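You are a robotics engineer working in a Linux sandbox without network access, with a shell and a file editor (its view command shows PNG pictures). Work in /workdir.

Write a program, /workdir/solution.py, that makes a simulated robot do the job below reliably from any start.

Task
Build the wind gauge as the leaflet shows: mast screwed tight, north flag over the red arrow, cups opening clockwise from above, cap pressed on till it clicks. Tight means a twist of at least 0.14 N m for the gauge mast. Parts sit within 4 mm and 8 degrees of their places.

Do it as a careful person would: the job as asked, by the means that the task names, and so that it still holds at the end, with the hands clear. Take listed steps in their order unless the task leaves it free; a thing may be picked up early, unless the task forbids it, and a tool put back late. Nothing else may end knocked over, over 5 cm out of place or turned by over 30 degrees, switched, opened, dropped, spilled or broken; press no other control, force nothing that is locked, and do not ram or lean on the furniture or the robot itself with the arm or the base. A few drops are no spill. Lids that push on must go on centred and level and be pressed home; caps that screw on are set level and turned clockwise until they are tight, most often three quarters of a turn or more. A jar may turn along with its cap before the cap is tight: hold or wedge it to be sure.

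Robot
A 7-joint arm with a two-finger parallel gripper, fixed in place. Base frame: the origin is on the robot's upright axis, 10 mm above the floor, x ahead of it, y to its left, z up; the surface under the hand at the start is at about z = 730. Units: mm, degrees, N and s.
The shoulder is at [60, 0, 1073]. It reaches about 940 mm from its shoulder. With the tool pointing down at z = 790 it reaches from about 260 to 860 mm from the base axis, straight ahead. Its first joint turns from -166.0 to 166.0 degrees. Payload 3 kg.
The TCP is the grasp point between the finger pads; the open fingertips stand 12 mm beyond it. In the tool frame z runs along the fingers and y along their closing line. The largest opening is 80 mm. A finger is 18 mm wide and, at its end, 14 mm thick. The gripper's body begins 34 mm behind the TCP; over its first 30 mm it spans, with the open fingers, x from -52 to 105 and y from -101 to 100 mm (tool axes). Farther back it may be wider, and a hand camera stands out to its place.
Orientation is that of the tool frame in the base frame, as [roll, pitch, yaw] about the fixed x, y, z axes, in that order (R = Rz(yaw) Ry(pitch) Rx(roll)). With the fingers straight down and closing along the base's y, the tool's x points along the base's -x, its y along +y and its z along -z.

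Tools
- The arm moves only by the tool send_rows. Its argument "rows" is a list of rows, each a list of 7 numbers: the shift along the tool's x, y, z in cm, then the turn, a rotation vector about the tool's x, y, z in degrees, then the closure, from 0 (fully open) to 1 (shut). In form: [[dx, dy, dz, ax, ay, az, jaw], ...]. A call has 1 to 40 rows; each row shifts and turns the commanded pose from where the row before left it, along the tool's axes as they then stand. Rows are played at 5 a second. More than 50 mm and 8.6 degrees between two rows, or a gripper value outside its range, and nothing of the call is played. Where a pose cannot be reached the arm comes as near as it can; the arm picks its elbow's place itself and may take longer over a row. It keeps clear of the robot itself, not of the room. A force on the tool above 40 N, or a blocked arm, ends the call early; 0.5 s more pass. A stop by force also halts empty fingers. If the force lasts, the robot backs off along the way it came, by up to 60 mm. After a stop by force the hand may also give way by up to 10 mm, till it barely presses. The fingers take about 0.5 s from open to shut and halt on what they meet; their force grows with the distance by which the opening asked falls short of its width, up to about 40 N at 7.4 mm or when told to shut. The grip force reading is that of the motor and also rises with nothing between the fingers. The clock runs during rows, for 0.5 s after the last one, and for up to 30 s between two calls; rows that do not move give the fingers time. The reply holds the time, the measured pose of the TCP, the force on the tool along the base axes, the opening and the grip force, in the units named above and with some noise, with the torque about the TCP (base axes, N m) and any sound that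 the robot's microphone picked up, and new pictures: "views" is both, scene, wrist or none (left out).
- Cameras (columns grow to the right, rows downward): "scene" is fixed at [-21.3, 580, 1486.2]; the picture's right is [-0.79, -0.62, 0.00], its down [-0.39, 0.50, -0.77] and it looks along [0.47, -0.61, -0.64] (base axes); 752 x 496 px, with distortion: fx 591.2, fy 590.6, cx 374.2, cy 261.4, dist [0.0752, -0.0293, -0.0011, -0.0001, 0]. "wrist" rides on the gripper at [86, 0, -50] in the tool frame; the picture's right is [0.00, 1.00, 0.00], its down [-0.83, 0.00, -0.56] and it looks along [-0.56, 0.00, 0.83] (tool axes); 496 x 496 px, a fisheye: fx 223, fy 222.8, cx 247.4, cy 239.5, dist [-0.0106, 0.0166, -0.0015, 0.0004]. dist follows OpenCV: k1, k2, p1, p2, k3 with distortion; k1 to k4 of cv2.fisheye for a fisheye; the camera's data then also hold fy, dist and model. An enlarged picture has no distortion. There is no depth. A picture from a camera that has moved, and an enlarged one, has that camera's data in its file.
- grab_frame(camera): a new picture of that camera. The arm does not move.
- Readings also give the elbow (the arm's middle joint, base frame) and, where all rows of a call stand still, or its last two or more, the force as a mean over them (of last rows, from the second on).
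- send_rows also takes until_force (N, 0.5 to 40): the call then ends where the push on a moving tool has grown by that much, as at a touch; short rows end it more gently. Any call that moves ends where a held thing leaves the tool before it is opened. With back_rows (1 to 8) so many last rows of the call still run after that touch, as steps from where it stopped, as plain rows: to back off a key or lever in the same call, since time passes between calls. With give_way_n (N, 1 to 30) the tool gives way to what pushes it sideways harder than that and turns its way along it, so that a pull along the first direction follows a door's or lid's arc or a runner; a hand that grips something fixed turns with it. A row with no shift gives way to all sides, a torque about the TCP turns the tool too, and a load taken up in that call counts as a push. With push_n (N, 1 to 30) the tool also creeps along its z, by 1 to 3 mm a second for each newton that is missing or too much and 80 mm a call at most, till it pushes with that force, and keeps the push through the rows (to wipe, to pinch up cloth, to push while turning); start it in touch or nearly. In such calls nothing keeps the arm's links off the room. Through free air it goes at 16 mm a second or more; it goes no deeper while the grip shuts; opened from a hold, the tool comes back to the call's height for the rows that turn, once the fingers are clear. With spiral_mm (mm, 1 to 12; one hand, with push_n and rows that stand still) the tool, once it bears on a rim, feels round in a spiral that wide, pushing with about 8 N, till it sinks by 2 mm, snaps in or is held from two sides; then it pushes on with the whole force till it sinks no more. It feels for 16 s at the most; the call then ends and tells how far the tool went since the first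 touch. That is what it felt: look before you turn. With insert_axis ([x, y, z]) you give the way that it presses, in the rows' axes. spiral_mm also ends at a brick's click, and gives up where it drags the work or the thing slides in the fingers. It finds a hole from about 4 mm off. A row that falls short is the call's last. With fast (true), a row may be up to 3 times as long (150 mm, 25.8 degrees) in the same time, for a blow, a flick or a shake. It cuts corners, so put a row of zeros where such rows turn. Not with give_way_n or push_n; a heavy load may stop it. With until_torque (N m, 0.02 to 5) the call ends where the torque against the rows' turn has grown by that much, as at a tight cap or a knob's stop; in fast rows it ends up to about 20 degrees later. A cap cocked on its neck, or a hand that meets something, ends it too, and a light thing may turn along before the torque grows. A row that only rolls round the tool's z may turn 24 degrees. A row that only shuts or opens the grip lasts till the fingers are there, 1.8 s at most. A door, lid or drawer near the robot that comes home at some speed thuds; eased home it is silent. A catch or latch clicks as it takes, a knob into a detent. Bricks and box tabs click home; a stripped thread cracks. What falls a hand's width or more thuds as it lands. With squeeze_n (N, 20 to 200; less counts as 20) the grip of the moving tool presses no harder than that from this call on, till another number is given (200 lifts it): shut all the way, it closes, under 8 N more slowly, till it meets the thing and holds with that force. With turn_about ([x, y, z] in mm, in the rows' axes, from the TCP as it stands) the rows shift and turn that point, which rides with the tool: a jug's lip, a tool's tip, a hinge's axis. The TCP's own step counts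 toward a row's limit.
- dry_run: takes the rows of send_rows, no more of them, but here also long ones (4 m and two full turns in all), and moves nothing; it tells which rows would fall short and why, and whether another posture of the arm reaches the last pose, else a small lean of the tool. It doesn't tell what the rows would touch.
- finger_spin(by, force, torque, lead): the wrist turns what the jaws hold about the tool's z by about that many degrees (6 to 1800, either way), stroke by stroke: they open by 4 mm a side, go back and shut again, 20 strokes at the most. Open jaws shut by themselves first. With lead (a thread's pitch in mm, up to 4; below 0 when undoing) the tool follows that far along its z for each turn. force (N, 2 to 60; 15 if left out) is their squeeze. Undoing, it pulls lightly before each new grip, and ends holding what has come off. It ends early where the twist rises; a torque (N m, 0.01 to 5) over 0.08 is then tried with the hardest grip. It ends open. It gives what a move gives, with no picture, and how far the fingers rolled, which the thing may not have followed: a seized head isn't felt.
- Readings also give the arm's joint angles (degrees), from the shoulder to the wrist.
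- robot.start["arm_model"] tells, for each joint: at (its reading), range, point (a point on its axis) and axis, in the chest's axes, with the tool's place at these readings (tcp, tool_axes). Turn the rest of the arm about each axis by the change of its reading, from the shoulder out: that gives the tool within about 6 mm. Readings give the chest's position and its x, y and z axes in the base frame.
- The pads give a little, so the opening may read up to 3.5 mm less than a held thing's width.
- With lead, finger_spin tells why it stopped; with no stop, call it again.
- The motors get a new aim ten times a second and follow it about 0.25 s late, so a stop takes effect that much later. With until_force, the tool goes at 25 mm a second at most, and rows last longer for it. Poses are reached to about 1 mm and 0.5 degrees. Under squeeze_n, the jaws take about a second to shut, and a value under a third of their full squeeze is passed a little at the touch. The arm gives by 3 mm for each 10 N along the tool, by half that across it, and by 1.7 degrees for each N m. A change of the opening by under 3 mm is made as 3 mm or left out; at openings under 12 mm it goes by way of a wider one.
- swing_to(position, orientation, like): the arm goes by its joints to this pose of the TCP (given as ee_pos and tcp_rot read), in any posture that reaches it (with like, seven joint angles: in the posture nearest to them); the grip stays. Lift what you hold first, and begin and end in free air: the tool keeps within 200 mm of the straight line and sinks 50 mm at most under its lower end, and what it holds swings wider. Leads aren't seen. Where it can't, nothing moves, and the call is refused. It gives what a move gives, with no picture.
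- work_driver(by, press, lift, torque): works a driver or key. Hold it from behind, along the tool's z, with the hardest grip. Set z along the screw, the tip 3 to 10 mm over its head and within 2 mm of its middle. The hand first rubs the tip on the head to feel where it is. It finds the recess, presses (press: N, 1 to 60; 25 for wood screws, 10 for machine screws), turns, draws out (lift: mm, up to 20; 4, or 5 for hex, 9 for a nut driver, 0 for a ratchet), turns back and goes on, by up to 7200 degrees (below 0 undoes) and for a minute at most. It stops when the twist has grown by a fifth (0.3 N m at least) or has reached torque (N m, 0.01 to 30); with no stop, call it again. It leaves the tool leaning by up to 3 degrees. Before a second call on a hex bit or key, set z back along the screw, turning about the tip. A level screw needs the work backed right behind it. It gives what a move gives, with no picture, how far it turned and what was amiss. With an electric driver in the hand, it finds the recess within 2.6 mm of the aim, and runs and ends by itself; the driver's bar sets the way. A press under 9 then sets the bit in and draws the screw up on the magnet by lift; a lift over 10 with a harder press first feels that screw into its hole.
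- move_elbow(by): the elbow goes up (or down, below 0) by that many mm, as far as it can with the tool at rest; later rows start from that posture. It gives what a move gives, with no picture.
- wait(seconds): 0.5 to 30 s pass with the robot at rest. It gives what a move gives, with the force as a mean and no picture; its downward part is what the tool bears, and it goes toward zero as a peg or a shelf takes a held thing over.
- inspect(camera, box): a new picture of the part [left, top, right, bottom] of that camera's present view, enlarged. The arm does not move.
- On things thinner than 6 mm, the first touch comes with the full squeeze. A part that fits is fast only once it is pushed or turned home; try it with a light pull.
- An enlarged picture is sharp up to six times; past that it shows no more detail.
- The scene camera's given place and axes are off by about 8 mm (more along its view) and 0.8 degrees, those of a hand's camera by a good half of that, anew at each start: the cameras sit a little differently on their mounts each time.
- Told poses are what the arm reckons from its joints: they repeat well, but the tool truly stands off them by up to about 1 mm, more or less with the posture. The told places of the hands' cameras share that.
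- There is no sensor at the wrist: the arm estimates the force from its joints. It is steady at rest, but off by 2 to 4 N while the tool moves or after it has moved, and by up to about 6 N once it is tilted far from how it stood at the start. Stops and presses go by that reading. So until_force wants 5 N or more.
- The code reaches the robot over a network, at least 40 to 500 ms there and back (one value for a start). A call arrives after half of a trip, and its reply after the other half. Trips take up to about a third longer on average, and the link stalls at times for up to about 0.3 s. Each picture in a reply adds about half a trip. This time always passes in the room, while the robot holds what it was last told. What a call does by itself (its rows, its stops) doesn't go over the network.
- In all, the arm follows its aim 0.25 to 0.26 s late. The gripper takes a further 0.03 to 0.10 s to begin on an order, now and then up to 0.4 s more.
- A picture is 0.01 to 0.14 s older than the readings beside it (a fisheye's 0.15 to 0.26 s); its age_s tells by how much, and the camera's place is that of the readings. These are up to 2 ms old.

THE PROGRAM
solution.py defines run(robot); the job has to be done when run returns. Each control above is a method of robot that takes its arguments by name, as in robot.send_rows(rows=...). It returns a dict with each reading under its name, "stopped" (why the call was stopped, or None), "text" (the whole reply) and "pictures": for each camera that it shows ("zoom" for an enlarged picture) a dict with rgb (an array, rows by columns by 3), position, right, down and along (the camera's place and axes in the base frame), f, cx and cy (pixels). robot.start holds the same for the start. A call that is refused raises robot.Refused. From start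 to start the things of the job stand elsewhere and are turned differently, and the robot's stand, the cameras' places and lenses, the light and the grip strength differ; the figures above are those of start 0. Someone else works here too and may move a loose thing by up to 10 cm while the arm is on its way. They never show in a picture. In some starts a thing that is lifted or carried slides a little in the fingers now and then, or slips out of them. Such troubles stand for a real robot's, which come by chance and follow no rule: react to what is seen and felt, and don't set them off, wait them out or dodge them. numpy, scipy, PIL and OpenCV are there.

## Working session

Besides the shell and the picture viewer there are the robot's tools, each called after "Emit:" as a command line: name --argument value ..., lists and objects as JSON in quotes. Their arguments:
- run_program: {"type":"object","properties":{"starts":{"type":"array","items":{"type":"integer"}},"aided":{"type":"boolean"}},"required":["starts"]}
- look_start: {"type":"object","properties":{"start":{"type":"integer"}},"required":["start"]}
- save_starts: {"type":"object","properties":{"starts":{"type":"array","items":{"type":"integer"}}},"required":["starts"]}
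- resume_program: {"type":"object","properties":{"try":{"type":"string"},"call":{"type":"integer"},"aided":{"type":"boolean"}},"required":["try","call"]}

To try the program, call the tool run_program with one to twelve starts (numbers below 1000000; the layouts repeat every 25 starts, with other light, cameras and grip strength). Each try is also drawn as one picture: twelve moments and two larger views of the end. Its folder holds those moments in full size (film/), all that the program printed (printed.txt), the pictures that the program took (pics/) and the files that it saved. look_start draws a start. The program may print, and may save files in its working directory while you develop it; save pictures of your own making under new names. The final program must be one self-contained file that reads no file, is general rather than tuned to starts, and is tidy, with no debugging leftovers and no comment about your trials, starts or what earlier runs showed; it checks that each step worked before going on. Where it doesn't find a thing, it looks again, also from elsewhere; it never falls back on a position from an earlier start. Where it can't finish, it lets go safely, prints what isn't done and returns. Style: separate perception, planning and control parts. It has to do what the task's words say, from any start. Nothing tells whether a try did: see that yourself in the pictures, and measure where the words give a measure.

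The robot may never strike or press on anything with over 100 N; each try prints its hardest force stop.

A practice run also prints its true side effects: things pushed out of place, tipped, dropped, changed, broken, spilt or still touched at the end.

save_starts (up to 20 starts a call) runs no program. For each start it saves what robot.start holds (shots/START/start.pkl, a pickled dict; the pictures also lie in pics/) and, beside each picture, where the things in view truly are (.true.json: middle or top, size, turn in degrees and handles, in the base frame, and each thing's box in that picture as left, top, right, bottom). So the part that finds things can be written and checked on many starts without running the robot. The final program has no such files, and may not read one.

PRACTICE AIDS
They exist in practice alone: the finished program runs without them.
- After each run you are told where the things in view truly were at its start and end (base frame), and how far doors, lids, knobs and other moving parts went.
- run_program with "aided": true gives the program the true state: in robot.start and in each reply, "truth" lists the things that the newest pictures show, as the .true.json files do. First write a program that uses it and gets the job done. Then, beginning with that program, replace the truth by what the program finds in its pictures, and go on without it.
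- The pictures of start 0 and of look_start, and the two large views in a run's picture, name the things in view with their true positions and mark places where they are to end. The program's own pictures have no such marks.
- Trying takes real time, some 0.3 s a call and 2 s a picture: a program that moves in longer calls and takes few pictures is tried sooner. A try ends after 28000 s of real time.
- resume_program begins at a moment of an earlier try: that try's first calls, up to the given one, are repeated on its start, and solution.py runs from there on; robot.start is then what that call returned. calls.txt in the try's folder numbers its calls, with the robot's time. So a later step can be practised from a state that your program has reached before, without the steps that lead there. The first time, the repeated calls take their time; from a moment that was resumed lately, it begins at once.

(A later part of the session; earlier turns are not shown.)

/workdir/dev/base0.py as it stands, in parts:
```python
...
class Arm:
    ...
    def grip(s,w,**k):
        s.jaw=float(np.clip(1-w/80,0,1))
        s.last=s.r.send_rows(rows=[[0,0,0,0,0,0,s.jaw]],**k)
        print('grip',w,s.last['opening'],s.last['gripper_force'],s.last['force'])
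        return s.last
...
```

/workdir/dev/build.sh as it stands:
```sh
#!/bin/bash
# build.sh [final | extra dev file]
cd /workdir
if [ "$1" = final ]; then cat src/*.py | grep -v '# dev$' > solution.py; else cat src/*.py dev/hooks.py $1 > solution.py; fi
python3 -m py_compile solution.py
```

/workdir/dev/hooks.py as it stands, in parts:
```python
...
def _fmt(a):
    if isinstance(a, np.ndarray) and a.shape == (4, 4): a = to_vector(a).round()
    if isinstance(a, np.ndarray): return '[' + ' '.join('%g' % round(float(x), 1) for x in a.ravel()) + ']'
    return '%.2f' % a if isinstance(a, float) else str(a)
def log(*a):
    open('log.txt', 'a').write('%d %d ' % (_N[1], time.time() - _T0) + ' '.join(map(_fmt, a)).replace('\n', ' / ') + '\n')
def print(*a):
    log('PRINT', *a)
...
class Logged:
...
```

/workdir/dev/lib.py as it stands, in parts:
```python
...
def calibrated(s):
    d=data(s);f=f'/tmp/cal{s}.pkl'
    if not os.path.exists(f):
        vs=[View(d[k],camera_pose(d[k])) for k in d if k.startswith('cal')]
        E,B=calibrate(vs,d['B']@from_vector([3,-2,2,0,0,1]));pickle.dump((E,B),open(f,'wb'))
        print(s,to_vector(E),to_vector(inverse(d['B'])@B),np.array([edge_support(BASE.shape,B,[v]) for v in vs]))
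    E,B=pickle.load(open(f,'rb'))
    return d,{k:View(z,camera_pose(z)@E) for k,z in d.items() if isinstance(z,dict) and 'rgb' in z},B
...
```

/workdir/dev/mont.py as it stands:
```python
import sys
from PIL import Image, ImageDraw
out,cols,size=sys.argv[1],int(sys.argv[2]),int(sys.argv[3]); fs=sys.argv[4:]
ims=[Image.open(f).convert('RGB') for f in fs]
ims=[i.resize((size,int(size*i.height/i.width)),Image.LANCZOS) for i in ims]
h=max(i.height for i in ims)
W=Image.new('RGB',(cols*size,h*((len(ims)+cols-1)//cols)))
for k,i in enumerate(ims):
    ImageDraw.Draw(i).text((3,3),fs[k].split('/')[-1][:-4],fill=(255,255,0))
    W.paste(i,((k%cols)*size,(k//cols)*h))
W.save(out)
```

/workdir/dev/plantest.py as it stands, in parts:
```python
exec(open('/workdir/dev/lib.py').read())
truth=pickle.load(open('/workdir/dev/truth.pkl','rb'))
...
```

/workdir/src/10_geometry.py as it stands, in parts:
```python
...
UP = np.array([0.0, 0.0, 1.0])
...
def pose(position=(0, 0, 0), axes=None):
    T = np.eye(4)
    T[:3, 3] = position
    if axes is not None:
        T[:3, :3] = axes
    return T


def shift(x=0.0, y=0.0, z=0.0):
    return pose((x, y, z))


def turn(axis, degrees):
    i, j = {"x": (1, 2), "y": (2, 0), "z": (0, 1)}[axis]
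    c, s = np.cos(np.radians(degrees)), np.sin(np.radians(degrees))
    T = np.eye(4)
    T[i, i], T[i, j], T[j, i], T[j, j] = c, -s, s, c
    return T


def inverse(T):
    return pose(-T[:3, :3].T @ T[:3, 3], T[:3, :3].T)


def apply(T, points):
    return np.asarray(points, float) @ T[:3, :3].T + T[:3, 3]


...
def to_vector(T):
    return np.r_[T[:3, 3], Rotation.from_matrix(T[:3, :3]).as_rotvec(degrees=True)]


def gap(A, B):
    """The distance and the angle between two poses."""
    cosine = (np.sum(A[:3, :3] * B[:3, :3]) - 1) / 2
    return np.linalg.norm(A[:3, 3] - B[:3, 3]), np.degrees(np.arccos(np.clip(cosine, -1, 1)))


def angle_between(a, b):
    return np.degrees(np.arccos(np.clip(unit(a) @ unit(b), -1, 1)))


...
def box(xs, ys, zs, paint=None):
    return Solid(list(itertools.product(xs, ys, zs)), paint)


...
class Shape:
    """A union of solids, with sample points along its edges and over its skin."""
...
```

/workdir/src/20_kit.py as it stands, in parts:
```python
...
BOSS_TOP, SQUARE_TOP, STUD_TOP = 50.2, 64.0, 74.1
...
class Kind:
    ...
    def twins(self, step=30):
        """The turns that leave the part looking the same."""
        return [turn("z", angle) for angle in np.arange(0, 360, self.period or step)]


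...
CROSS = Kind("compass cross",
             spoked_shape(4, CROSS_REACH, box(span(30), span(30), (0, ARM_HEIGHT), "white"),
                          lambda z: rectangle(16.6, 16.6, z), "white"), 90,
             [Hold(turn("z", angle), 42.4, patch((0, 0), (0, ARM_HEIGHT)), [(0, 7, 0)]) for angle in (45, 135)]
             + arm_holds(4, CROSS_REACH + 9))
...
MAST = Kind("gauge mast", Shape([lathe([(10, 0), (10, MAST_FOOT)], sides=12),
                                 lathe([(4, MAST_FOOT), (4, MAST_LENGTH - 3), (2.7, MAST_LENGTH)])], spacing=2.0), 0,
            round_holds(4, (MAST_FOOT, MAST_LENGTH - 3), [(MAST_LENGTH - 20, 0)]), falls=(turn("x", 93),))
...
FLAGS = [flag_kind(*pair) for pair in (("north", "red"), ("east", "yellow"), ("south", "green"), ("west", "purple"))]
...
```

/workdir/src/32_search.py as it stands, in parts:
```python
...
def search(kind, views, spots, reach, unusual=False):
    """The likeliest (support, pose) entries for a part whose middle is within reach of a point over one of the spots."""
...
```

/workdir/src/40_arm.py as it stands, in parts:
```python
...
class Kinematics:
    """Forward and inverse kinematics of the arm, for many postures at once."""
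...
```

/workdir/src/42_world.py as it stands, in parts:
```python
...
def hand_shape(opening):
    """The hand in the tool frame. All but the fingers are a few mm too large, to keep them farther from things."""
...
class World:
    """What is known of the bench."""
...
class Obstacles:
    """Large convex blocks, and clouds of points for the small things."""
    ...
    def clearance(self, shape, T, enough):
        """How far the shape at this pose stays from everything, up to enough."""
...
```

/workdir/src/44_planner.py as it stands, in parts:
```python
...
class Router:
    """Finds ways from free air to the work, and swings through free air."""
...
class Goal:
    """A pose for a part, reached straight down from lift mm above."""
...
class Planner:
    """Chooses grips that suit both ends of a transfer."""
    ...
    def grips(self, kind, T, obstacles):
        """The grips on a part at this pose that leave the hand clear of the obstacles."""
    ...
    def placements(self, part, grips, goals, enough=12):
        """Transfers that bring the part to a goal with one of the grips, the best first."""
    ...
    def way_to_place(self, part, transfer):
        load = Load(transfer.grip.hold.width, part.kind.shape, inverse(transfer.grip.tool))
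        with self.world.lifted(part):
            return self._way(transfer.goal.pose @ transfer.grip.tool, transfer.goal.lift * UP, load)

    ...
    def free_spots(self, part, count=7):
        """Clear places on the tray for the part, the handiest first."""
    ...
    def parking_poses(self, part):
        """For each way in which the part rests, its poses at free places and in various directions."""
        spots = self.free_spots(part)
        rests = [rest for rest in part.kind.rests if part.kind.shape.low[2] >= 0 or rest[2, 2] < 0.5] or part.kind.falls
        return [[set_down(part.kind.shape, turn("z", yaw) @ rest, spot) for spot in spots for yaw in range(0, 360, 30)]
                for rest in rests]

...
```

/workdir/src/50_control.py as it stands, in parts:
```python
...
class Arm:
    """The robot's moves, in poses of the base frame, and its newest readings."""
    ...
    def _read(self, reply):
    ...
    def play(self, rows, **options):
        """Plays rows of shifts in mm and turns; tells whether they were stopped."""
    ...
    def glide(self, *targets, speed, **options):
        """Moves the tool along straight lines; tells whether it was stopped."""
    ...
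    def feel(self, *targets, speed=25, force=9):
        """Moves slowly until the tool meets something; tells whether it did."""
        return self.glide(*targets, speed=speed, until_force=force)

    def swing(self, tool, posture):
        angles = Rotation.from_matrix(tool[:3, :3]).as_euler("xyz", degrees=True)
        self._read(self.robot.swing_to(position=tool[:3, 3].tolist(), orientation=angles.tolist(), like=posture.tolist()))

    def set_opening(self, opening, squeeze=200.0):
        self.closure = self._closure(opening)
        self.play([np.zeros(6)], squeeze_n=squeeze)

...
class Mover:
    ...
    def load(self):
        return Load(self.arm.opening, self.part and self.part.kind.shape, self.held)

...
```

Emit:
resume_program --try "012_start11" --call 197

```text
start 11: the program ran to its end; ended at 854 s after 340 calls; force stops 0; side effects: none; picture: runs/013_start11/film.png
truly, at the start (base frame, mm): compass cross middle [189.0, 634.0, 760.0], turned 140.0 degrees; north flag middle [660.0, -17.0, 759.0], turned 153.0 degrees; east flag middle [537.0, 515.0, 771.0], turned 136.0 degrees; south flag middle [677.0, 72.0, 759.0], turned 19.0 degrees; west flag middle [607.0, 111.0, 759.0], turned 24.0 degrees; brass bearing middle [333.0, 296.0, 758.0], turned 60.0 degrees; vane boom middle [112.0, 476.0, 762.0], turned 132.0 degrees; spacer sleeve middle [387.0, 349.0, 782.0], turned 146.0 degrees; three-armed rotor middle [334.0, 484.0, 762.0], turned 150.0 degrees; vane tail middle [547.0, 120.0, 785.0], turned -44.0 degrees; vane pointer middle [627.0, 42.0, 782.0], turned -44.0 degrees; wind cup middle [649.0, 302.0, 795.0], turned -44.0 degrees; wind cup middle [512.0, 69.0, 764.0], turned 9.0 degrees; wind cup middle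 [778.0, 100.0, 764.0], turned -55.0 degrees; gauge mast middle [448.0, 209.0, 835.0], turned -44.0 degrees; mast cap middle [383.0, 275.0, 763.0], turned 69.0 degrees
truly, at the end (base frame, mm): compass cross middle [480.0, 387.0, 810.0], turned 136.0 degrees; north flag middle [660.0, -17.0, 759.0], turned 153.0 degrees; east flag middle [537.0, 515.0, 771.0], turned 136.0 degrees; south flag middle [677.0, 73.0, 759.0], turned 19.0 degrees; west flag middle [607.0, 111.0, 759.0], turned 24.0 degrees; brass bearing middle [333.0, 297.0, 758.0], turned 60.0 degrees; vane boom middle [112.0, 476.0, 762.0], turned 132.0 degrees; spacer sleeve middle [387.0, 349.0, 782.0], turned 146.0 degrees; three-armed rotor middle [334.0, 484.0, 762.0], turned 150.0 degrees; vane tail middle [547.0, 120.0, 785.0], turned -44.0 degrees; vane pointer middle [627.0, 42.0, 782.0], turned -44.0 degrees; wind cup middle [650.0, 303.0, 795.0], turned -44.0 degrees; wind cup middle [512.0, 69.0, 764.0], turned 9.0 degrees; wind cup middle [778.0, 100.0, 764.0], turned -55.0 degrees; gauge mast middle [480.0, 387.0, 899.0], turned -108.0 degrees; mast cap middle [383.0, 275.0, 763.0], turned 69.0 degrees
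```

```bash
cd /workdir && tail -3 runs/012_start11/calls.txt; cat runs/013_start11/log.txt
```

```text
195 374.9 s send_rows
196 376.3 s send_rows
197 377.8 s send_rows
41 575 held mean 0.116 sd 0.012 first 0.122 last 0.111 13.60
56 741 held long mean 0.144 sd 0.025 first 0.121 last 0.164 13.60
97 774 open mean 0.160 sd 0.008 first 0.160 last 0.160 13.70
138 950 shut mean 0.183 sd 0.021 first 0.173 last 0.194 13.70
178 1065 creep 0.325 0.111
218 1204 held mean 0.126 sd 0.012 first 0.128 last 0.125 92.20
259 1234 open mean 0.125 sd 0.009 first 0.127 last 0.123 92.40
300 1263 open back mean 0.210 sd 0.009 first 0.210 last 0.210 -1.80
340 1286 creep open 0.167 0.112
```

```bash
cd /workdir && python3 - <<'EOF'
import re
L=open('/workdir/runs/013_start11/io.txt').readlines()
for i in list(range(0,8))+list(range(175,186)):
    l=L[i];print(l.split()[0:2], re.search(r"t: [\d.]+",l.split('->')[1]).group(0), re.search(r"tcp_rot: \[.*?\]",l).group(0), re.search(r"torque: \[.*?\]",l).group(0))
EOF
```

```text
['1', 'send_rows'] t: 379.8 tcp_rot: [180.0, -0.2, -148.7] torque: [0.09, -0.1, 0.25]
['2', 'wait'] t: 381.1 tcp_rot: [-180.0, -0.2, -148.8] torque: [0.08, -0.09, 0.14]
['3', 'wait'] t: 382.5 tcp_rot: [-180.0, -0.2, -148.9] torque: [0.09, -0.09, 0.11]
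['4', 'wait'] t: 383.8 tcp_rot: [-180.0, -0.2, -148.9] torque: [0.08, -0.09, 0.13]
['5', 'wait'] t: 385.2 tcp_rot: [-180.0, -0.2, -148.9] torque: [0.1, -0.11, 0.13]
['6', 'wait'] t: 386.5 tcp_rot: [-180.0, -0.2, -148.9] torque: [0.08, -0.1, 0.12]
['7', 'wait'] t: 387.9 tcp_rot: [-180.0, -0.2, -148.9] torque: [0.08, -0.08, 0.13]
['8', 'wait'] t: 389.2 tcp_rot: [-180.0, -0.2, -148.9] torque: [0.07, -0.12, 0.12]
['176', 'send_rows'] t: 642.7 tcp_rot: [-179.8, -0.1, 135.2] torque: [0.19, -0.05, 0.51]
['177', 'send_rows'] t: 643.8 tcp_rot: [-179.9, -0.1, 133.2] torque: [0.12, -0.24, 0.35]
['178', 'send_rows'] t: 644.8 tcp_rot: [-179.9, -0.1, 131.3] torque: [0.16, -0.05, 0.29]
['179', 'wait'] t: 646.1 tcp_rot: [-179.9, -0.1, 131.1] torque: [0.15, -0.01, 0.16]
['180', 'wait'] t: 647.5 tcp_rot: [-179.9, -0.1, 131.1] torque: [0.16, -0.02, 0.13]
['181', 'wait'] t: 648.9 tcp_rot: [-179.9, -0.1, 131.0] torque: [0.17, 0.0, 0.11]
['182', 'wait'] t: 650.3 tcp_rot: [-179.9, -0.1, 131.0] torque: [0.15, -0.03, 0.13]
['183', 'wait'] t: 651.6 tcp_rot: [-179.9, -0.1, 131.0] torque: [0.18, -0.02, 0.14]
['184', 'wait'] t: 653.0 tcp_rot: [-179.9, -0.1, 131.0] torque: [0.15, -0.02, 0.13]
['185', 'wait'] t: 654.3 tcp_rot: [-179.9, -0.1, 131.0] torque: [0.18, -0.01, 0.12]
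['186', 'wait'] t: 655.7 tcp_rot: [-179.9, -0.1, 131.0] torque: [0.17, -0.04, 0.14]
```

```bash
cd /workdir && cat > dev/io.sh <<'EOF'
#!/bin/bash
# io.sh run first last
sed -n "$2,$3p" /workdir/runs/$1/io.txt | sed -E 's# / chest position: \[[^]]*\]##; s# / chest axes: \[\[[^/]*\]\]##; s# / elbow: \[[^]]*\]##; s# / joints allow[^/]*##; s# / torque: \[[^]]*\]##; s#joint angles#q#; s#; the commanded pose.*##'
EOF
chmod +x dev/io.sh; dev/io.sh 011_start11 222 229; dev/io.sh 011_start11 303 305; grep -h "gripper_force" runs/00[678]*/printed.txt | head -3
```

```text
222 send_rows {'rows': (1, '[0 0 0 0 0 0]'), 'squeeze_n': 20.0} -> t: 580.9 / ee_pos: [241.7, 406.1, 768.3] / tcp_rot: [179.6, -44.9, -120.2] / force: [-0.3, -0.3, -1.6] / mean force: [-0.35, -0.19, -1.6] / opening: 31.2 / gripper_force: 17.0 / q: [63.5, 39.0, 1.0, 110.7, 3.2, 75.2, 2.7]
223 send_rows {'rows': (7, '[21.2 0.1 -21.2 0 0 0]'), 'until_force': 30} -> t: 583.2 / ee_pos: [241.4, 407.2, 798.1] / tcp_rot: [179.6, -44.9, -120.2] / force: [0.0, 0.4, -1.6] / opening: 31.2 / gripper_force: 17.1 / q: [63.3, 35.3, 1.2, 111.7, 3.1, 77.9, 3.0]
224 wait {'seconds': 0.5} -> t: 584.5 / ee_pos: [241.4, 407.2, 797.8] / tcp_rot: [179.6, -44.9, -120.2] / force: [0.0, 0.6, -1.6] / mean force: [-0.03, 0.57, -1.61] / opening: 31.2 / gripper_force: 17.3 / q: [63.3, 35.3, 1.2, 111.6, 3.1, 77.9, 3.0]
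225 inspect {'camera': 'wrist', 'box': '[148 191 365 406]'} -> 1.64 times; it has an f, cx and cy of its own
226 send_rows {'rows': (4, '[33.9 0.2 -34 0 0 0]')} -> t: 587.0 / ee_pos: [241.2, 407.0, 846.8] / tcp_rot: [179.6, -44.8, -120.2] / force: [-0.3, 0.9, -1.3] / opening: 21.4 / gripper_force: 0.0 / q: [62.8, 29.4, 1.7, 112.7, 3.0, 82.5, 3.4]/ stopped in row 4: the held thing left the tool
227 send_rows {'rows': (1, '[0 0 0 0 0 0]'), 'squeeze_n': 200.0} -> t: 588.2 / ee_pos: [241.2, 406.9, 846.8] / tcp_rot: [179.6, -44.8, -120.2] / force: [-0.3, 0.7, -1.3] / mean force: [-0.35, 0.78, -1.34] / opening: 40.3 / gripper_force: 0.0 / q: [62.8, 29.4, 1.7, 112.8, 3.0, 82.5, 3.4]
228 send_rows {'rows': (5, '[17.6 0 -17.7 0 0 0]'), 'until_force': 15} -> t: 590.1 / ee_pos: [241.1, 406.5, 871.3] / tcp_rot: [179.6, -44.7, -120.3] / force: [-0.1, -0.7, -0.6] / opening: 40.3 / gripper_force: 0.1 / q: [62.6, 26.6, 1.9, 112.9, 3.0, 85.1, 3.6]
229 swing_to {'position': '[336.9 414.3 1040.6]', 'orientation': '[154.6 -18.2 -105.3]', 'like': '[47.4 9.1 2.6 109.9 15.4 88 -24.7]'} -> t: 591.8 / ee_pos: [337.4, 414.5, 1041.0] / tcp_rot: [154.9, -18.1, -105.3] / force: [-0.3, -0.8, -0.1] / opening: 40.3 / gripper_force: 0.1 / q: [48.6, 9.0, 1.4, 109.9, 15.4, 87.9, -24.8]
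303 send_rows {'rows': (8, '[-0.2 -0.3 9 0 -0 0.2]'), 'until_force': 6} -> t: 723.3 / ee_pos: [427.4, 333.9, 856.2] / tcp_rot: [-179.9, -1.1, -133.8] / force: [0.9, 2.3, 0.6] / opening: 1.7 / gripper_force: 36.4 / q: [42.3, 13.5, 0.0, 137.5, -0.4, 30.0, -3.6]
304 send_rows {'rows': (5, '[0 -0.7 8 0.1 0.3 0.2]'), 'until_force': 10} -> t: 725.5 / ee_pos: [427.2, 333.8, 851.6] / tcp_rot: [-179.7, -1.2, -134.3] / force: [-0.2, -0.2, 0.4] / opening: 1.7 / gripper_force: 35.4 / q: [42.4, 14.2, -0.1, 137.5, -0.7, 29.5, -2.8]/ stopped in row 5: the force on the tool changed by as much as was asked
305 wait {'seconds': 0.5} -> t: 726.9 / ee_pos: [427.4, 333.6, 851.7] / tcp_rot: [180.0, -1.4, -134.2] / force: [0.3, 1.9, -0.5] / mean force: [0.47, 1.52, -0.56] / opening: 1.7 / gripper_force: 36.1 / q: [42.2, 14.2, 0.1, 137.3, -0.3, 29.8, -3.3]
gripper_force: 0.1
gripper_force: 0.0
gripper_force: 19.6
```

```bash
cd /workdir && python3 dev/mont.py pics/a.png 4 400 runs/011_start11/ov/{024_0,026_0,027_0,033_0,037_0,041_0,041_1,045_0}.jpg
```

```text
(no output)
```

View /workdir/pics/a.png

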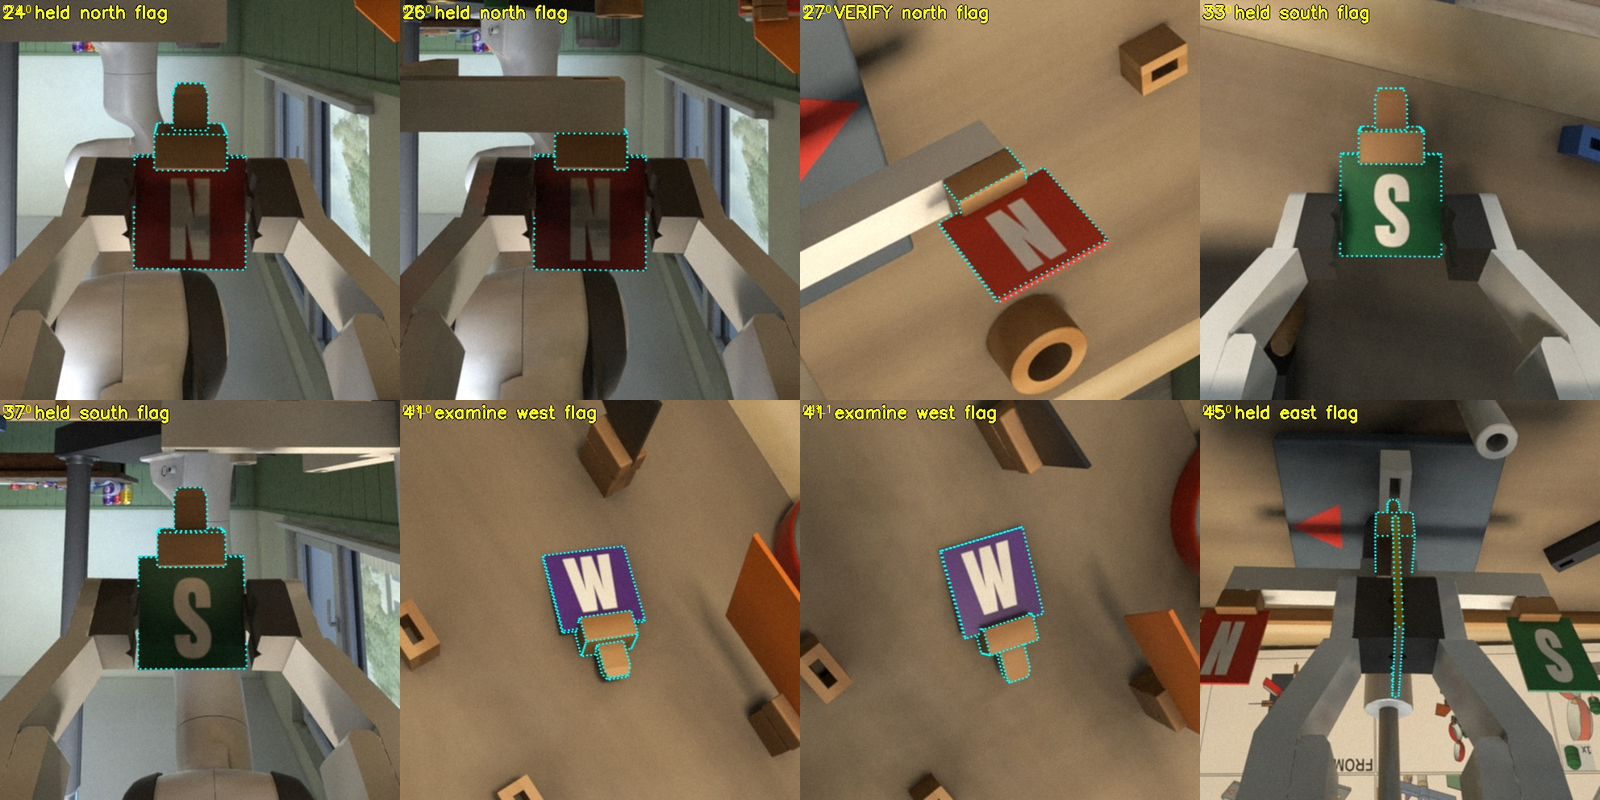

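```bash
cd /workdir && timeout 560 python3 -u dev/plantest.py
```

```text
2 cro[328] h0 c0.9 +0>+1 | mas[581] h11 c0.7 +0>+0 | nor[0] | sou[95] STAGE NONE | wes[1] STAGE h2 c7.8 +40>+39 | eas[10] STAGE h0 c7.4 -20>-19 | bea[295] h3 c2.5 +40>+39z8 | boo[228] h1 c1.5 +20>+20 | poi[33] h0 c0.5 +0>+0 | tai[31] h0 c0.5 +0>+4 | sle[13] h3 c1.8 -5>-5 | rot[138] h1 c1.0 +0>+3 | cup[218] h9 c2.0 +40>-63 | cup[102] h7 c2.1 +10>-82 | cup[168] h9 c2.2 +40>-62 | cap[433] h4 c1.5 +0>+1(3s) 15s
0 cro[483] h4 c1.0 +0>+4 | mas[577] h7 c0.7 +0>+0 | nor[114] h0 c3.8 +35>-64 | sou[81] STAGE h0 c3.9 +0>+0 | wes[118] h1 c1.3 -17>-14 | eas[0] | bea[257] h3 c2.6 +40>+39z8 | boo[248] h0 c1.5 +20>+20 | poi[34] h0 c0.5 +0>+0 | tai[32] h0 c0.5 +0>+3 | sle[165] h6 c1.2 +0>+0 | rot[178] h1 c1.1 +0>-1 | cup[208] h9 c1.4 -20>+75 | cup[42] STAGE h7 c5.1 -1>+0(4s) | cup[6] STAGE h12 c5.7 +53>+69 | cap[727] STAGE NONE(6s) 24s
3 cro[94] h2 c1.2 -10>-9 | mas[581] h0 c0.7 +0>+0 | nor[63] STAGE NONE | sou[120] STAGE h0 c8.3 +0>+0 | wes[0] | eas[2] STAGE NONE | bea[351] h10 c2.5 +40>+39z8 | boo[195] h1 c1.5 +20>+19 | poi[33] h0 c0.7 +0>+0 | tai[32] h0 c0.5 +0>+3 | sle[189] h4 c1.1 -10>-9 | rot[118] h1 c1.1 +0>+0 | cup[103] h9 c1.8 +40>-63 | cup[289] h5 c1.8 -25>+67 | cup[64] h10 c5.4 +60>-64 | cap[795] STAGE NONE(7s) 18s
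7 cro[402] h1 c1.0 +1>+1 | mas[584] h0 c0.7 +0>+0 | nor[0] | sou[126] STAGE h0 c9.6 +0>+7 | wes[41] STAGE NONE | eas[11] STAGE h0 c7.8 +30>+30 | bea[333] h3 c2.4 +35>+37z8 | boo[221] h1 c2.3 -25>-25 | poi[33] h0 c0.5 +0>+0 | tai[31] h0 c0.5 +0>+3 | sle[68] h2 c1.5 -35>-34 | rot[147] h1 c1.1 +0>-1 | cup[283] h9 c2.0 -40>+63 | cup[53] STAGE h7 c2.9 +25>+33(3s) | cup[87] h8 c2.7 +50>-47 | cap[476] STAGE NONE(6s) 21s
8 cro[418] h1 c1.0 +0>+0 | mas[576] h0 c0.7 +0>+0 | nor[76] STAGE NONE | sou[116] h0 c6.4 +50>-49 | wes[94] STAGE h0 c6.2 +15>+0 | eas[37] h0 c2.5 +35>+35 | bea[182] h8 c3.0 +40>+40z8 | boo[210] h0 c1.5 +20>+19 | poi[31] h0 c0.7 +0>+0 | tai[32] h0 c0.5 +0>+3 | sle[109] h7 c1.2 +0>+0 | rot[164] h1 c1.1 +0>+0 | cup[63] h8 c1.6 -20>+73 | cup[114] STAGE h9 c2.3 -1>+0(3s) | cup[237] h7 c2.3 +50>-42 | cap[618] STAGE NONE(6s) 20s
11 cro[460] h0 c1.0 +1>+0 | mas[584] h11 c0.7 +0>+0 | nor[120] STAGE h0 c4.5 +0>+0 | sou[21] STAGE h0 c8.4 +20>+20 | wes[0] | eas[55] h1 c0.5 +0>+0 | bea[148] h5 c2.9 +40>+38z8 | boo[228] h1 c2.5 -1>+0 | poi[37] h0 c0.5 +0>+0 | tai[31] h0 c0.5 +0>+3 | sle[128] h3 c1.1 -10>-10 | rot[165] h2 c1.1 +1>-1 | cup[296] h9 c1.2 -15>+78 | cup[80] h7 c0.8 -14>-15 | cup[192] h8 c2.2 -10>+80 | cap[267] STAGE NONE(6s) 17s
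13 cro[431] h0 c1.0 -2>+2 | mas[581] h10 c0.8 +0>+0 | nor[9] STAGE h2 c5.5 -10>+10 | sou[6] STAGE NONE | wes[44] STAGE NONE | eas[22] STAGE NONE | bea[156] h8 c2.7 +35>+35z8 | boo[230] h1 c2.4 -25>-25 | poi[32] h0 c0.7 +0>+0 | tai[32] h0 c0.5 +0>+3 | sle[157] h4 c1.1 +15>+15 | rot[172] h1 c1.1 +0>+0 | cup[147] h6 c1.1 -10>+80 | cup[107] h6 c1.3 -10>+80 | cup[265] h7 c2.7 +50>-42 | cap[380] STAGE NONE(6s) 17s
14 cro[467] h0 c1.0 +1>+2 | mas[578] h7 c0.7 +0>+0 | nor[69] STAGE NONE | sou[69] STAGE h0 c8.2 +0>+0 | wes[12] STAGE NONE | eas[15] STAGE NONE | bea[233] h11 c3.2 +40>+39z8 | boo[227] h1 c2.4 -25>-24 | poi[36] h0 c0.5 +0>+0 | tai[31] h0 c0.5 +0>+3 | sle[165] h9 c1.1 -10>-9 | rot[167] h1 c1.1 +0>+0 | cup[69] STAGE h8 c2.8 +0>-1(4s) | cup[117] h8 c2.5 -20>+79 | cup[0] | cap[700] STAGE NONE(7s) 22s
17 cro[224] h5 c1.1 +0>+0 | mas[581] h8 c0.7 +0>+0 | nor[2] STAGE h3 c10.6 -25>-24 | sou[13] STAGE h2 c6.5 +0>+0 | wes[0] | eas[0] | bea[153] h7 c2.7 +35>+36z8 | boo[230] h1 c2.2 -25>-24 | poi[29] h0 c0.5 +0>+0 | tai[31] h0 c0.5 +0>+3 | sle[424] h7 c1.0 -5>-4 | rot[110] h1 c1.1 +0>+0 | cup[167] STAGE h3 c7.1 +0>+0(4s) | cup[217] h5 c2.2 -25>+66 | cup[2] STAGE h7 c7.3 +55>+58(3s) | cap[639] STAGE NONE(7s) 23s
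20 cro[68] h2 c1.4 +20>+22 | mas[581] h10 c0.7 +0>+0 | nor[80] STAGE h0 c8.7 +0>+0 | sou[1] STAGE h2 c11.2 -10>-9 | wes[7] STAGE h3 c8.5 +10>+11 | eas[0] | bea[375] h4 c2.5 +40>+38z8 | boo[241] h1 c2.2 -25>-25 | poi[32] h0 c0.6 +0>+0 | tai[26] h0 c0.5 +0>+3 | sle[857] h6 c1.1 +20>+21 | rot[124] h1 c1.0 -3>-4 | cup[242] STAGE h3 c3.0 -1>+1(4s) | cup[252] h5 c1.5 -20>+72 | cup[56] h8 c3.1 +10>-83 | cap[305] STAGE NONE(6s) 21s
23 cro[416] h1 c1.0 +1>+1 | mas[576] h2 c0.7 +0>+0 | nor[113] STAGE NONE | sou[112] STAGE NONE | wes[35] STAGE NONE | eas[0] | bea[324] h4 c2.4 +35>+38z8 | boo[227] h1 c2.2 +55>+56 | poi[34] h0 c0.5 +0>-1 | tai[31] h0 c0.5 +0>+3 | sle[0] | rot[260] h2 c1.1 +0>+1 | cup[138] h8 c2.1 +40>-56 | cup[96] h6 c1.3 -10>+80 | cup[13] STAGE h12 c6.4 +30>+29 | cap[681] STAGE NONE(7s) 20s
24 cro[439] h1 c0.9 +0>+0 | mas[585] h8 c0.7 +0>+0 | nor[113] h0 c3.1 +50>-50 | sou[5] STAGE h0 c8.2 -20>-19 | wes[67] STAGE NONE | eas[10] STAGE NONE | bea[225] h5 c2.6 +40>+39z8 | boo[226] h1 c2.4 -25>-25 | poi[36] h0 c0.5 +0>+0 | tai[31] h0 c0.5 +0>+3 | sle[0] | rot[171] h0 c1.1 +0>+0 | cup[98] STAGE h6 c2.5 +0>+0(4s) | cup[151] h5 c1.9 -20>+71 | cup[198] h9 c1.0 -10>-78 | cap[669] STAGE NONE(6s) 21s
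```

```bash
cd /workdir && cat >> dev/lib.py <<'EOF'
def world_of(s):
    truth=pickle.load(open('/workdir/dev/truth.pkl','rb'))
    d,V,B=calibrated(s);K=Kinematics(d['start']);W=World(B);left=list(truth[s]);W.leaflet=B@shift(0,200,-9)
    for p in W.parts:
        i=[e[0] for e in left].index(p.kind.name);p.pose=left.pop(i)[1]
    R=Router(K,W);return W,K,R,Planner(R)
EOF
cat > /tmp/t.py <<'EOF'
exec(open('/workdir/dev/lib.py').read())
W,K,R,P=world_of(23);B=W.base
W.part(CROSS).pose=B@shift(z=BOSS_TOP);W.part(MAST).pose=B@shift(z=64)
print('shoulder in B',apply(inverse(B),K.shoulder))
for p in W.parts: print(p.kind.name,apply(inverse(B),p.middle).round())
def lean(a): return round(angle_between(a[:3,2],-UP)*np.sign(a[2,0]))
for k in range(4):
    part=W.part(FLAGS[k]);goals=[Goal(B@turn('z',-90*k)@shift(75,0,64.2)@S,25) for S in part.kind.twins()]
    obstacles = W.obstacles(without=(part,));ground = Obstacles(obstacles.blocks, obstacles.clouds[-1:])
    fam=P.parking_poses(part)[0]
    g=P.grips(part.kind, fam[0], ground)
    pl=P.placements(part,g,goals,30)
    print(part.kind.name,len(g),[( [h is t.grip.hold for h in part.kind.holds].index(True),lean(fam[0]@t.grip.tool),lean(t.goal.pose@t.grip.tool),round(t.cost,1),bool(P.way_to_place(part,t))) for t in pl])
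print([apply(inverse(B),s).round() for s in P.free_spots(part)])
EOF
python3 -u /tmp/t.py
```

```text
shoulder in B [ -90.72 -607.03  325.18]
compass cross [ 0.  0. 57.]
vane boom [-374. -157.    9.]
three-armed rotor [-231.   43.    9.]
gauge mast [  0.   0. 146.]
vane tail [ 233. -143.   32.]
vane pointer [ 346. -143.   30.]
wind cup [  17. -165.   11.]
wind cup [284. -77.  11.]
wind cup [470.  73.   2.]
north flag [ 382. -201.    5.]
east flag [89. 27.  6.]
south flag [429. -79.   5.]
west flag [246.  58.   5.]
spacer sleeve [-94.  10.  29.]
mast cap [ -84. -189.   10.]
brass bearing [-144. -157.    5.]
north flag 165 []
east flag 165 [(0, -20, 80, np.float64(1.8), True), (0, -20, 80, np.float64(1.8), True), (0, -20, 80, np.float64(1.9), True), (0, -20, 80, np.float64(1.9), True), (0, -20, 80, np.float64(2.4), True), (0, 40, -60, np.float64(2.5), True), (0, -20, 80, np.float64(2.5), True), (0, 35, -65, np.float64(2.6), True), (0, 45, -55, np.float64(2.6), True), (0, 40, -60, np.float64(2.8), True), (0, 45, -55, np.float64(2.8), True), (0, 30, -70, np.float64(2.9), True), (0, 35, -65, np.float64(3.2), True), (0, 45, -55, np.float64(3.2), True), (0, 40, -60, np.float64(3.3), True), (0, 30, -70, np.float64(3.9), True), (0, 45, -55, np.float64(3.9), True), (0, 50, -50, np.float64(4.0), True), (0, 40, -60, np.float64(4.1), True), (0, 35, -65, np.float64(4.3), True), (0, 25, -75, np.float64(4.7), True), (0, 40, -60, np.float64(4.9), True), (0, 45, -55, np.float64(5.0), True), (0, -20, 80, np.float64(5.0), True), (0, -20, 80, np.float64(5.1), True), (0, 40, -60, np.float64(5.2), True), (0, 45, -55, np.float64(5.2), True), (0, 35, -65, np.float64(5.2), True), (0, 30, -70, np.float64(5.5), True), (0, 45, -55, np.float64(5.6), True), (0, 50, -50, np.float64(5.6), True), (0, 40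, -60, np.float64(5.7), True), (0, 35, -65, np.float64(5.8), True), (0, 50, -50, np.float64(6.1), True), (0, 45, -55, np.float64(6.3), True), (0, 30, -70, np.float64(6.5), True), (0, 40, -60, np.float64(6.5), True), (0, 35, -65, np.float64(7.0), True), (0, 25, -75, np.float64(7.6), True), (0, 50, -50, np.float64(7.7), True)]
south flag 165 []
west flag 165 [(0, -20, 80, np.float64(1.8), True), (0, -20, 80, np.float64(1.9), True), (0, -20, 80, np.float64(1.9), True), (0, -20, 80, np.float64(1.9), True), (0, -20, 80, np.float64(2.4), True), (0, -20, 80, np.float64(2.5), True), (0, 45, -55, np.float64(2.6), True), (0, 45, -55, np.float64(2.8), True), (0, 45, -55, np.float64(3.2), True), (0, 40, -60, np.float64(3.3), True), (0, 45, -55, np.float64(3.9), True), (0, 50, -50, np.float64(4.0), True), (0, 40, -60, np.float64(4.1), True), (0, 35, -65, np.float64(4.3), True), (0, 40, -60, np.float64(4.6), True), (0, 45, -55, np.float64(4.6), True), (0, 35, -65, np.float64(4.7), True), (0, 45, -55, np.float64(4.8), True), (0, 40, -60, np.float64(4.9), True), (0, -20, 80, np.float64(5.1), True), (0, -20, 80, np.float64(5.1), True), (0, 45, -55, np.float64(5.2), True), (0, 30, -70, np.float64(5.3), True), (0, 35, -65, np.float64(5.3), True), (0, 40, -60, np.float64(5.4), True), (0, 50, -50, np.float64(5.6), True), (0, 45, -55, np.float64(5.9), True), (0, 50, -50, np.float64(6.1), True), (0, 30, -70, np.float64(6.2), True), (0, 40, -60, np.float64(6.2), True), (0, 35, -65, np.float64(6.4), True), (0, 25, -75, np.float64(7.2), True), (0, 50, -50, np.float64(7.7), True)]
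[array([-240., -130.,    0.]), array([-300.,  -90.,    0.]), array([-380.,  -70.,    0.]), array([-260.,  -30.,    0.]), array([-340.,  -10.,    0.]), array([-400.,   30.,    0.]), array([-100., -110.,    0.])]
```

```bash
cd /workdir && cat > dev/x_lean.py <<'EOF'

def run(robot):
    robot = Logged(robot)
    arm = Arm(robot)
    arm.set_opening(40)
    arm.glide(shift(z=1080-arm.tool[2,3]) @ arm.tool, speed=100)
    def tool(lean, z, side=0):
        return shift(190, 650, z) @ turn('z', 75) @ turn('x', 180) @ turn('y', lean) @ turn('x', side)
    T = tool(0, 950)
    arm.swing(T, np.array([75, 25, 0, 100, 0, 55, 0.]))
    ground = Obstacles(Shape([box((-2000, 2000), (-2000, 2000), (0, 754))]), [np.zeros((1, 3))])
    for lean, side in [(0,0), (-15,0), (-20,0), (-25,0), (0, 10), (0, 20), (0, 30), (30,0), (45,0), (50,0), (55,0), (60,0), (65,0), (70,0)]:
        z0 = 854 - ground.clearance(hand_shape(40), tool(lean, 854, side), 200)
        arm.glide(tool(lean, 850, side), tool(lean, z0 + 25, side), speed=80)
        arm.feel(tool(lean, z0 - 30, side), speed=8, force=6)
        log(lean, side, 'model', z0 - 754, 'touch', arm.tool[2, 3] - 754, 'clear', ground.clearance(hand_shape(40), arm.tool, 200), arm.torque, arm.force, arm.tool[2,0])
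        arm.glide(tool(lean, 850, side), speed=80)
EOF
dev/build.sh dev/x_lean.py
```

```text
(no output)
```

Emit:
resume_program --try "011_start11" --call 76

```text
start 11: the program ran to its end; ended at 271 s after 46 calls; force stops 0; side effects: none; picture: runs/014_start11/film.png
truly, at the start (base frame, mm): compass cross middle [189.0, 634.0, 760.0], turned 140.0 degrees; north flag middle [660.0, -17.0, 759.0], turned 153.0 degrees; east flag middle [537.0, 515.0, 771.0], turned 136.0 degrees; south flag middle [677.0, 72.0, 759.0], turned 19.0 degrees; west flag middle [607.0, 111.0, 759.0], turned 24.0 degrees; brass bearing middle [333.0, 296.0, 758.0], turned 60.0 degrees; vane boom middle [112.0, 476.0, 762.0], turned 132.0 degrees; spacer sleeve middle [387.0, 349.0, 782.0], turned 146.0 degrees; three-armed rotor middle [334.0, 484.0, 762.0], turned 150.0 degrees; vane tail middle [547.0, 120.0, 785.0], turned -44.0 degrees; vane pointer middle [627.0, 42.0, 782.0], turned -44.0 degrees; wind cup middle [649.0, 302.0, 795.0], turned -44.0 degrees; wind cup middle [512.0, 69.0, 764.0], turned 9.0 degrees; wind cup middle [778.0, 100.0, 764.0], turned -55.0 degrees; gauge mast middle [448.0, 209.0, 835.0], turned -44.0 degrees; mast cap middle [383.0, 275.0, 763.0], turned 69.0 degrees
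truly, at the end (base frame, mm): compass cross middle [481.0, 387.0, 810.0], turned 136.0 degrees; east flag middle [537.0, 515.0, 771.0], turned 136.0 degrees; brass bearing middle [333.0, 296.0, 758.0], turned 60.0 degrees; vane boom middle [112.0, 476.0, 762.0], turned 132.0 degrees; spacer sleeve middle [387.0, 349.0, 782.0], turned 146.0 degrees; three-armed rotor middle [334.0, 484.0, 762.0], turned 150.0 degrees; vane tail middle [547.0, 120.0, 785.0], turned -44.0 degrees; wind cup middle [512.0, 69.0, 764.0], turned 9.0 degrees; gauge mast middle [448.0, 209.0, 835.0], turned -44.0 degrees; mast cap middle [383.0, 275.0, 763.0], turned 69.0 degrees; checked dish towel middle [377.0, 893.0, 765.0], its own corners [[479.0, 794.0, 745.0], [371.0, 832.0, 745.0], [345.0, 992.0, 745.0], [435.0, 945.0, 746.0]], 20% lying open; wind gauge base middle [480.0, 386.0, 790.0], turned -44.0 degrees; wind gauge board middle [449.0, 354.0, 760.0], turned -44.0 degrees
```

```bash
cd /workdir && cat runs/014_start11/log.txt runs/014_start11/printed.txt
```

```text
5 109 0 0 model 12.00 touch 11.50 clear -0.50 [0.4 0 0.5] [0.1 -1.2 0.7] 0.00
8 117 -15 0 model 13.27 touch 13.50 clear 0.23 [0 -0.2 0.2] [0.7 0.1 0] -0.26
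11 124 -20 0 model 13.50 touch 14.10 clear 0.60 [-0 -0 0.2] [0 -0.5 -0.3] -0.34
14 133 -25 0 model 18.88 touch 14.10 clear -4.47 [-0.2 -0.2 0.2] [-0.3 0.1 -0.4] -0.42
17 142 0 10 model 17.37 touch 17.50 clear 0.13 [0.1 -0.1 0.1] [-1 -1.1 0.1] 0.00
20 150 0 20 model 22.22 touch 22.70 clear 0.35 [0 -0.4 0.1] [-1.5 -1.1 -0.1] 0.01
23 159 0 30 model 26.39 touch 27.30 clear 0.91 [0.1 -0.1 0.2] [0.4 -1.5 0.3] -0.01
26 169 30 0 model 13.64 touch 14.50 clear 0.81 [0.2 -0 0.3] [1.2 -1 0.3] 0.50
29 176 45 0 model 13.08 touch 14.30 clear 1.18 [0 -0 0.3] [0.2 -1 1.1] 0.71
32 184 50 0 model 15.78 touch 14.20 clear -1.99 [0.3 -0.3 0.3] [0.9 -1.1 -0.6] 0.77
35 193 55 0 model 21.54 touch 15.60 clear -5.60 [-0.1 -0 0.4] [0.9 -1.5 1.2] 0.82
38 197 60 0 model 27.13 touch 54.00 clear 26.89 [0.3 -0.1 0.3] [1.4 -1.6 -1.6] 0.87
42 206 65 0 model 32.52 touch 37.90 clear 9.36 [0.1 -0.1 0.4] [1.3 -0.6 0] 0.87
45 208 70 0 model 37.66 touch 47.80 clear 17.55 [0.1 -0 0.1] [0.8 -1.4 -0.2] 0.89
```

```bash
cd /workdir && cat > dev/x_pos.py <<'EOF'

def run(robot):
    robot = Logged(robot)
    arm = Arm(robot)
    arm.glide(shift(z=1080-arm.tool[2,3]) @ arm.tool, speed=100)
    for yaw, lean in [(40, 0), (130, -50), (-50, 45)]:
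        T = shift(480, 386, 1000) @ turn('z', yaw) @ turn('x', 180) @ turn('y', lean)
        arm.swing(shift(z=60) @ T, np.array([40, 15, 0, 110, 0, 55, 40-yaw]))
        cmd = [shift(z=60) @ T]
        def go(P, n, tag):
            d = to_vector(inverse(cmd[0]) @ P) / n
            arm.play([d] * n, until_force=9); cmd[0] = P
            return _fmt((arm.tool - P)[:3, 3]) + '%.1f' % gap(arm.tool, P)[1]
        log('swing', (arm.tool - cmd[0])[:3, 3])
        log('down', go(shift(z=30) @ T, 7, ''), *[go(shift(z=z) @ T, 2, '') for z in (27, 24, 21, 18, 15, 12)])
        o = []
        for s in (0.5, 1, 3):
            arm._read(robot.wait(seconds=s)); o.append((arm.tool - cmd[0])[:3, 3])
        log('wait', *o)
        log('side', *[go(shift(0.6, -0.5, z) @ T, 2, '') for z in (9, 6, 3, 0)])
        log('slow', *[go(shift(0.6, -0.5, z) @ T, 8, '') for z in (-3, -6, -9, -12)])
        log('hop', *[go(shift(x, 0, z) @ T, 3, '') for x, z in ((0,-8), (0,-12), (2,-8), (2,-12), (-2,-8), (-2,-12))])
EOF
dev/build.sh dev/x_pos.py
```

```text
(no output)
```

Emit:
resume_program --try "011_start11" --call 76

```text
start 11: the program ran to its end; ended at 275 s after 76 calls; force stops 0; side effects: none; picture: runs/015_start11/film.png
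truly, at the start (base frame, mm): compass cross middle [189.0, 634.0, 760.0], turned 140.0 degrees; north flag middle [660.0, -17.0, 759.0], turned 153.0 degrees; east flag middle [537.0, 515.0, 771.0], turned 136.0 degrees; south flag middle [677.0, 72.0, 759.0], turned 19.0 degrees; west flag middle [607.0, 111.0, 759.0], turned 24.0 degrees; brass bearing middle [333.0, 296.0, 758.0], turned 60.0 degrees; vane boom middle [112.0, 476.0, 762.0], turned 132.0 degrees; spacer sleeve middle [387.0, 349.0, 782.0], turned 146.0 degrees; three-armed rotor middle [334.0, 484.0, 762.0], turned 150.0 degrees; vane tail middle [547.0, 120.0, 785.0], turned -44.0 degrees; vane pointer middle [627.0, 42.0, 782.0], turned -44.0 degrees; wind cup middle [649.0, 302.0, 795.0], turned -44.0 degrees; wind cup middle [512.0, 69.0, 764.0], turned 9.0 degrees; wind cup middle [778.0, 100.0, 764.0], turned -55.0 degrees; gauge mast middle [448.0, 209.0, 835.0], turned -44.0 degrees; mast cap middle [383.0, 275.0, 763.0], turned 69.0 degrees
truly, at the end (base frame, mm): compass cross middle [481.0, 387.0, 810.0], turned 136.0 degrees; north flag middle [660.0, -17.0, 759.0], turned 153.0 degrees; east flag middle [537.0, 515.0, 771.0], turned 136.0 degrees; south flag middle [677.0, 72.0, 759.0], turned 19.0 degrees; west flag middle [607.0, 111.0, 759.0], turned 24.0 degrees; brass bearing middle [333.0, 296.0, 758.0], turned 60.0 degrees; vane boom middle [112.0, 476.0, 762.0], turned 132.0 degrees; spacer sleeve middle [387.0, 349.0, 782.0], turned 146.0 degrees; three-armed rotor middle [334.0, 484.0, 762.0], turned 150.0 degrees; vane tail middle [547.0, 120.0, 785.0], turned -44.0 degrees; vane pointer middle [627.0, 42.0, 782.0], turned -44.0 degrees; wind cup middle [649.0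, 302.0, 795.0], turned -44.0 degrees; wind cup middle [512.0, 69.0, 764.0], turned 9.0 degrees; wind cup middle [778.0, 100.0, 764.0], turned -55.0 degrees; gauge mast middle [448.0, 209.0, 835.0], turned -44.0 degrees; mast cap middle [383.0, 275.0, 763.0], turned 69.0 degrees
```

```bash
cd /workdir && cat runs/015_start11/log.txt runs/015_start11/printed.txt
```

```text
2 3 swing [0 -0.4 -0.1]
9 7 down [0 0.2 -0.5]0.2 [-0.5 0 0.2]0.2 [0 -0.1 -0.1]0.2 [0.1 0.1 -0.4]0.2 [-0.1 0.1 0]0.2 [0 0 -0.1]0.2 [0 0.2 -0.6]0.2
12 11 wait [-0.1 0.2 -0.4] [-0.1 0.2 -0.4] [-0.1 0.2 -0.4]
16 13 side [0.4 0.4 0]0.2 [0 -0.2 -0.6]0.2 [-0.1 -0.2 0]0.2 [-0.3 0.1 -0.6]0.2
20 18 slow [-0.2 0.1 -0.4]0.2 [-0.1 0.1 -0.5]0.2 [0 0.2 -0.4]0.2 [-0.1 0.3 -0.5]0.2
26 22 hop [-0.1 -0.1 -0.5]0.2 [0 -0.1 -1]0.2 [-0.3 0.5 -1.1]0.2 [-0.3 0.2 -0.6]0.2 [0.1 0.6 -0.4]0.2 [0 0.4 -0.8]0.2
27 25 swing [-0.1 0.2 0.1]
34 29 down [0.5 0.1 -0.6]0.2 [0.6 0.1 -0.1]0.2 [0.7 0.1 -0.5]0.2 [0.6 0 -0.1]0.2 [0.6 -0.8 -0.4]0.2 [0.4 -1 0.3]0.2 [0.3 -0.6 -0.4]0.2
37 33 wait [0.3 -0.6 -0.3] [0.3 -0.6 -0.3] [0.3 -0.6 -0.3]
41 35 side [0.7 -0.4 0.4]0.2 [1.1 -0.6 -0.2]0.2 [0.8 -0.5 0.2]0.2 [0.8 -1.2 0.2]0.2
45 40 slow [1.2 -1.3 0.2]0.2 [0.1 -0.1 0.3]0.2 [0 -0.2 0.1]0.2 [0.3 -0.4 0]0.2
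51 44 hop [0.6 -0.3 0.5]0.2 [0.4 -0.1 0.8]0.2 [0.6 -0.7 0.2]0.1 [0.6 -0.6 0.5]0.2 [0.4 0.4 1]0.1 [0.8 -0.3 0.8]0.2
52 46 swing [-0.3 -0.3 0]
59 51 down [0 0 0.6]0.2 [0.4 -0.3 0.4]0.2 [0.4 -0.5 -0.3]0.2 [-0.2 -0.3 -0.2]0.2 [0 -0.2 0.1]0.2 [0.1 -0.2 -0.4]0.2 [0.2 -0.3 0]0.2
62 55 wait [0.2 -0.4 0] [0.2 -0.4 0] [0.2 -0.4 0]
66 57 side [-0.5 0.1 -0.8]0.2 [-0.2 -0.3 -0.4]0.2 [-0.2 -0.4 -1.1]0.2 [0.1 -0.4 -0.7]0.2
70 62 slow [-0.1 -0.1 -0.5]0.2 [-0.4 -0.1 -1.8]0.2 [-0.5 0.2 -2]0.2 [-0.5 0.4 -2.1]0.2
76 66 hop [0.3 -0.2 -2]0.2 [0.2 -0.2 -1.8]0.2 [0.3 0.2 -2.1]0.2 [0 0.1 -2.2]0.2 [0.3 -0.4 -2.1]0.2 [0.1 -0.3 -2]0.2
```

```bash
cd /workdir && cat > dev/x_screw.py <<'EOF'

def run(robot):
    robot = Logged(robot)
    arm = Arm(robot)
    arm.closure = 1.0
    for force, tq in [(60, 0.17), (15, 0.17), (60, 0.21), (60, 0.25), (60, 0.3), (60, 0.4)]:
        r = robot.finger_spin(by=120, force=force, torque=tq, lead=0.01)
        log(force, tq, r['ee_pos'], r['t'], r['stopped'], r['text'].split('fingers rolled')[1])
    log(list(r.keys()))
EOF
dev/build.sh dev/x_screw.py
```

```text
(no output)
```

Emit:
resume_program --try "012_start11" --call 197

```text
start 11: the program ran to its end; ended at 497 s after 6 calls; force stops 0; side effects: none; picture: runs/016_start11/film.png
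truly, at the start (base frame, mm): compass cross middle [189.0, 634.0, 760.0], turned 140.0 degrees; north flag middle [660.0, -17.0, 759.0], turned 153.0 degrees; east flag middle [537.0, 515.0, 771.0], turned 136.0 degrees; south flag middle [677.0, 72.0, 759.0], turned 19.0 degrees; west flag middle [607.0, 111.0, 759.0], turned 24.0 degrees; brass bearing middle [333.0, 296.0, 758.0], turned 60.0 degrees; vane boom middle [112.0, 476.0, 762.0], turned 132.0 degrees; spacer sleeve middle [387.0, 349.0, 782.0], turned 146.0 degrees; three-armed rotor middle [334.0, 484.0, 762.0], turned 150.0 degrees; vane tail middle [547.0, 120.0, 785.0], turned -44.0 degrees; vane pointer middle [627.0, 42.0, 782.0], turned -44.0 degrees; wind cup middle [649.0, 302.0, 795.0], turned -44.0 degrees; wind cup middle [512.0, 69.0, 764.0], turned 9.0 degrees; wind cup middle [778.0, 100.0, 764.0], turned -55.0 degrees; gauge mast middle [448.0, 209.0, 835.0], turned -44.0 degrees; mast cap middle [383.0, 275.0, 763.0], turned 69.0 degrees
truly, at the end (base frame, mm): compass cross middle [481.0, 385.0, 810.0], turned 135.0 degrees; north flag middle [660.0, -17.0, 759.0], turned 153.0 degrees; east flag middle [537.0, 515.0, 771.0], turned 136.0 degrees; south flag middle [677.0, 72.0, 759.0], turned 19.0 degrees; west flag middle [607.0, 111.0, 759.0], turned 24.0 degrees; brass bearing middle [334.0, 296.0, 758.0], turned 60.0 degrees; vane boom middle [112.0, 476.0, 762.0], turned 132.0 degrees; spacer sleeve middle [387.0, 349.0, 782.0], turned 146.0 degrees; three-armed rotor middle [334.0, 484.0, 762.0], turned 150.0 degrees; vane tail middle [547.0, 120.0, 785.0], turned -44.0 degrees; vane pointer middle [628.0, 42.0, 782.0], turned -44.0 degrees; wind cup middle [650.0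, 303.0, 795.0], turned -44.0 degrees; wind cup middle [513.0, 69.0, 764.0], turned 9.0 degrees; wind cup middle [778.0, 100.0, 764.0], turned -55.0 degrees; gauge mast middle [481.0, 385.0, 899.0], turned -109.0 degrees; mast cap middle [383.0, 275.0, 763.0], turned 69.0 degrees
```

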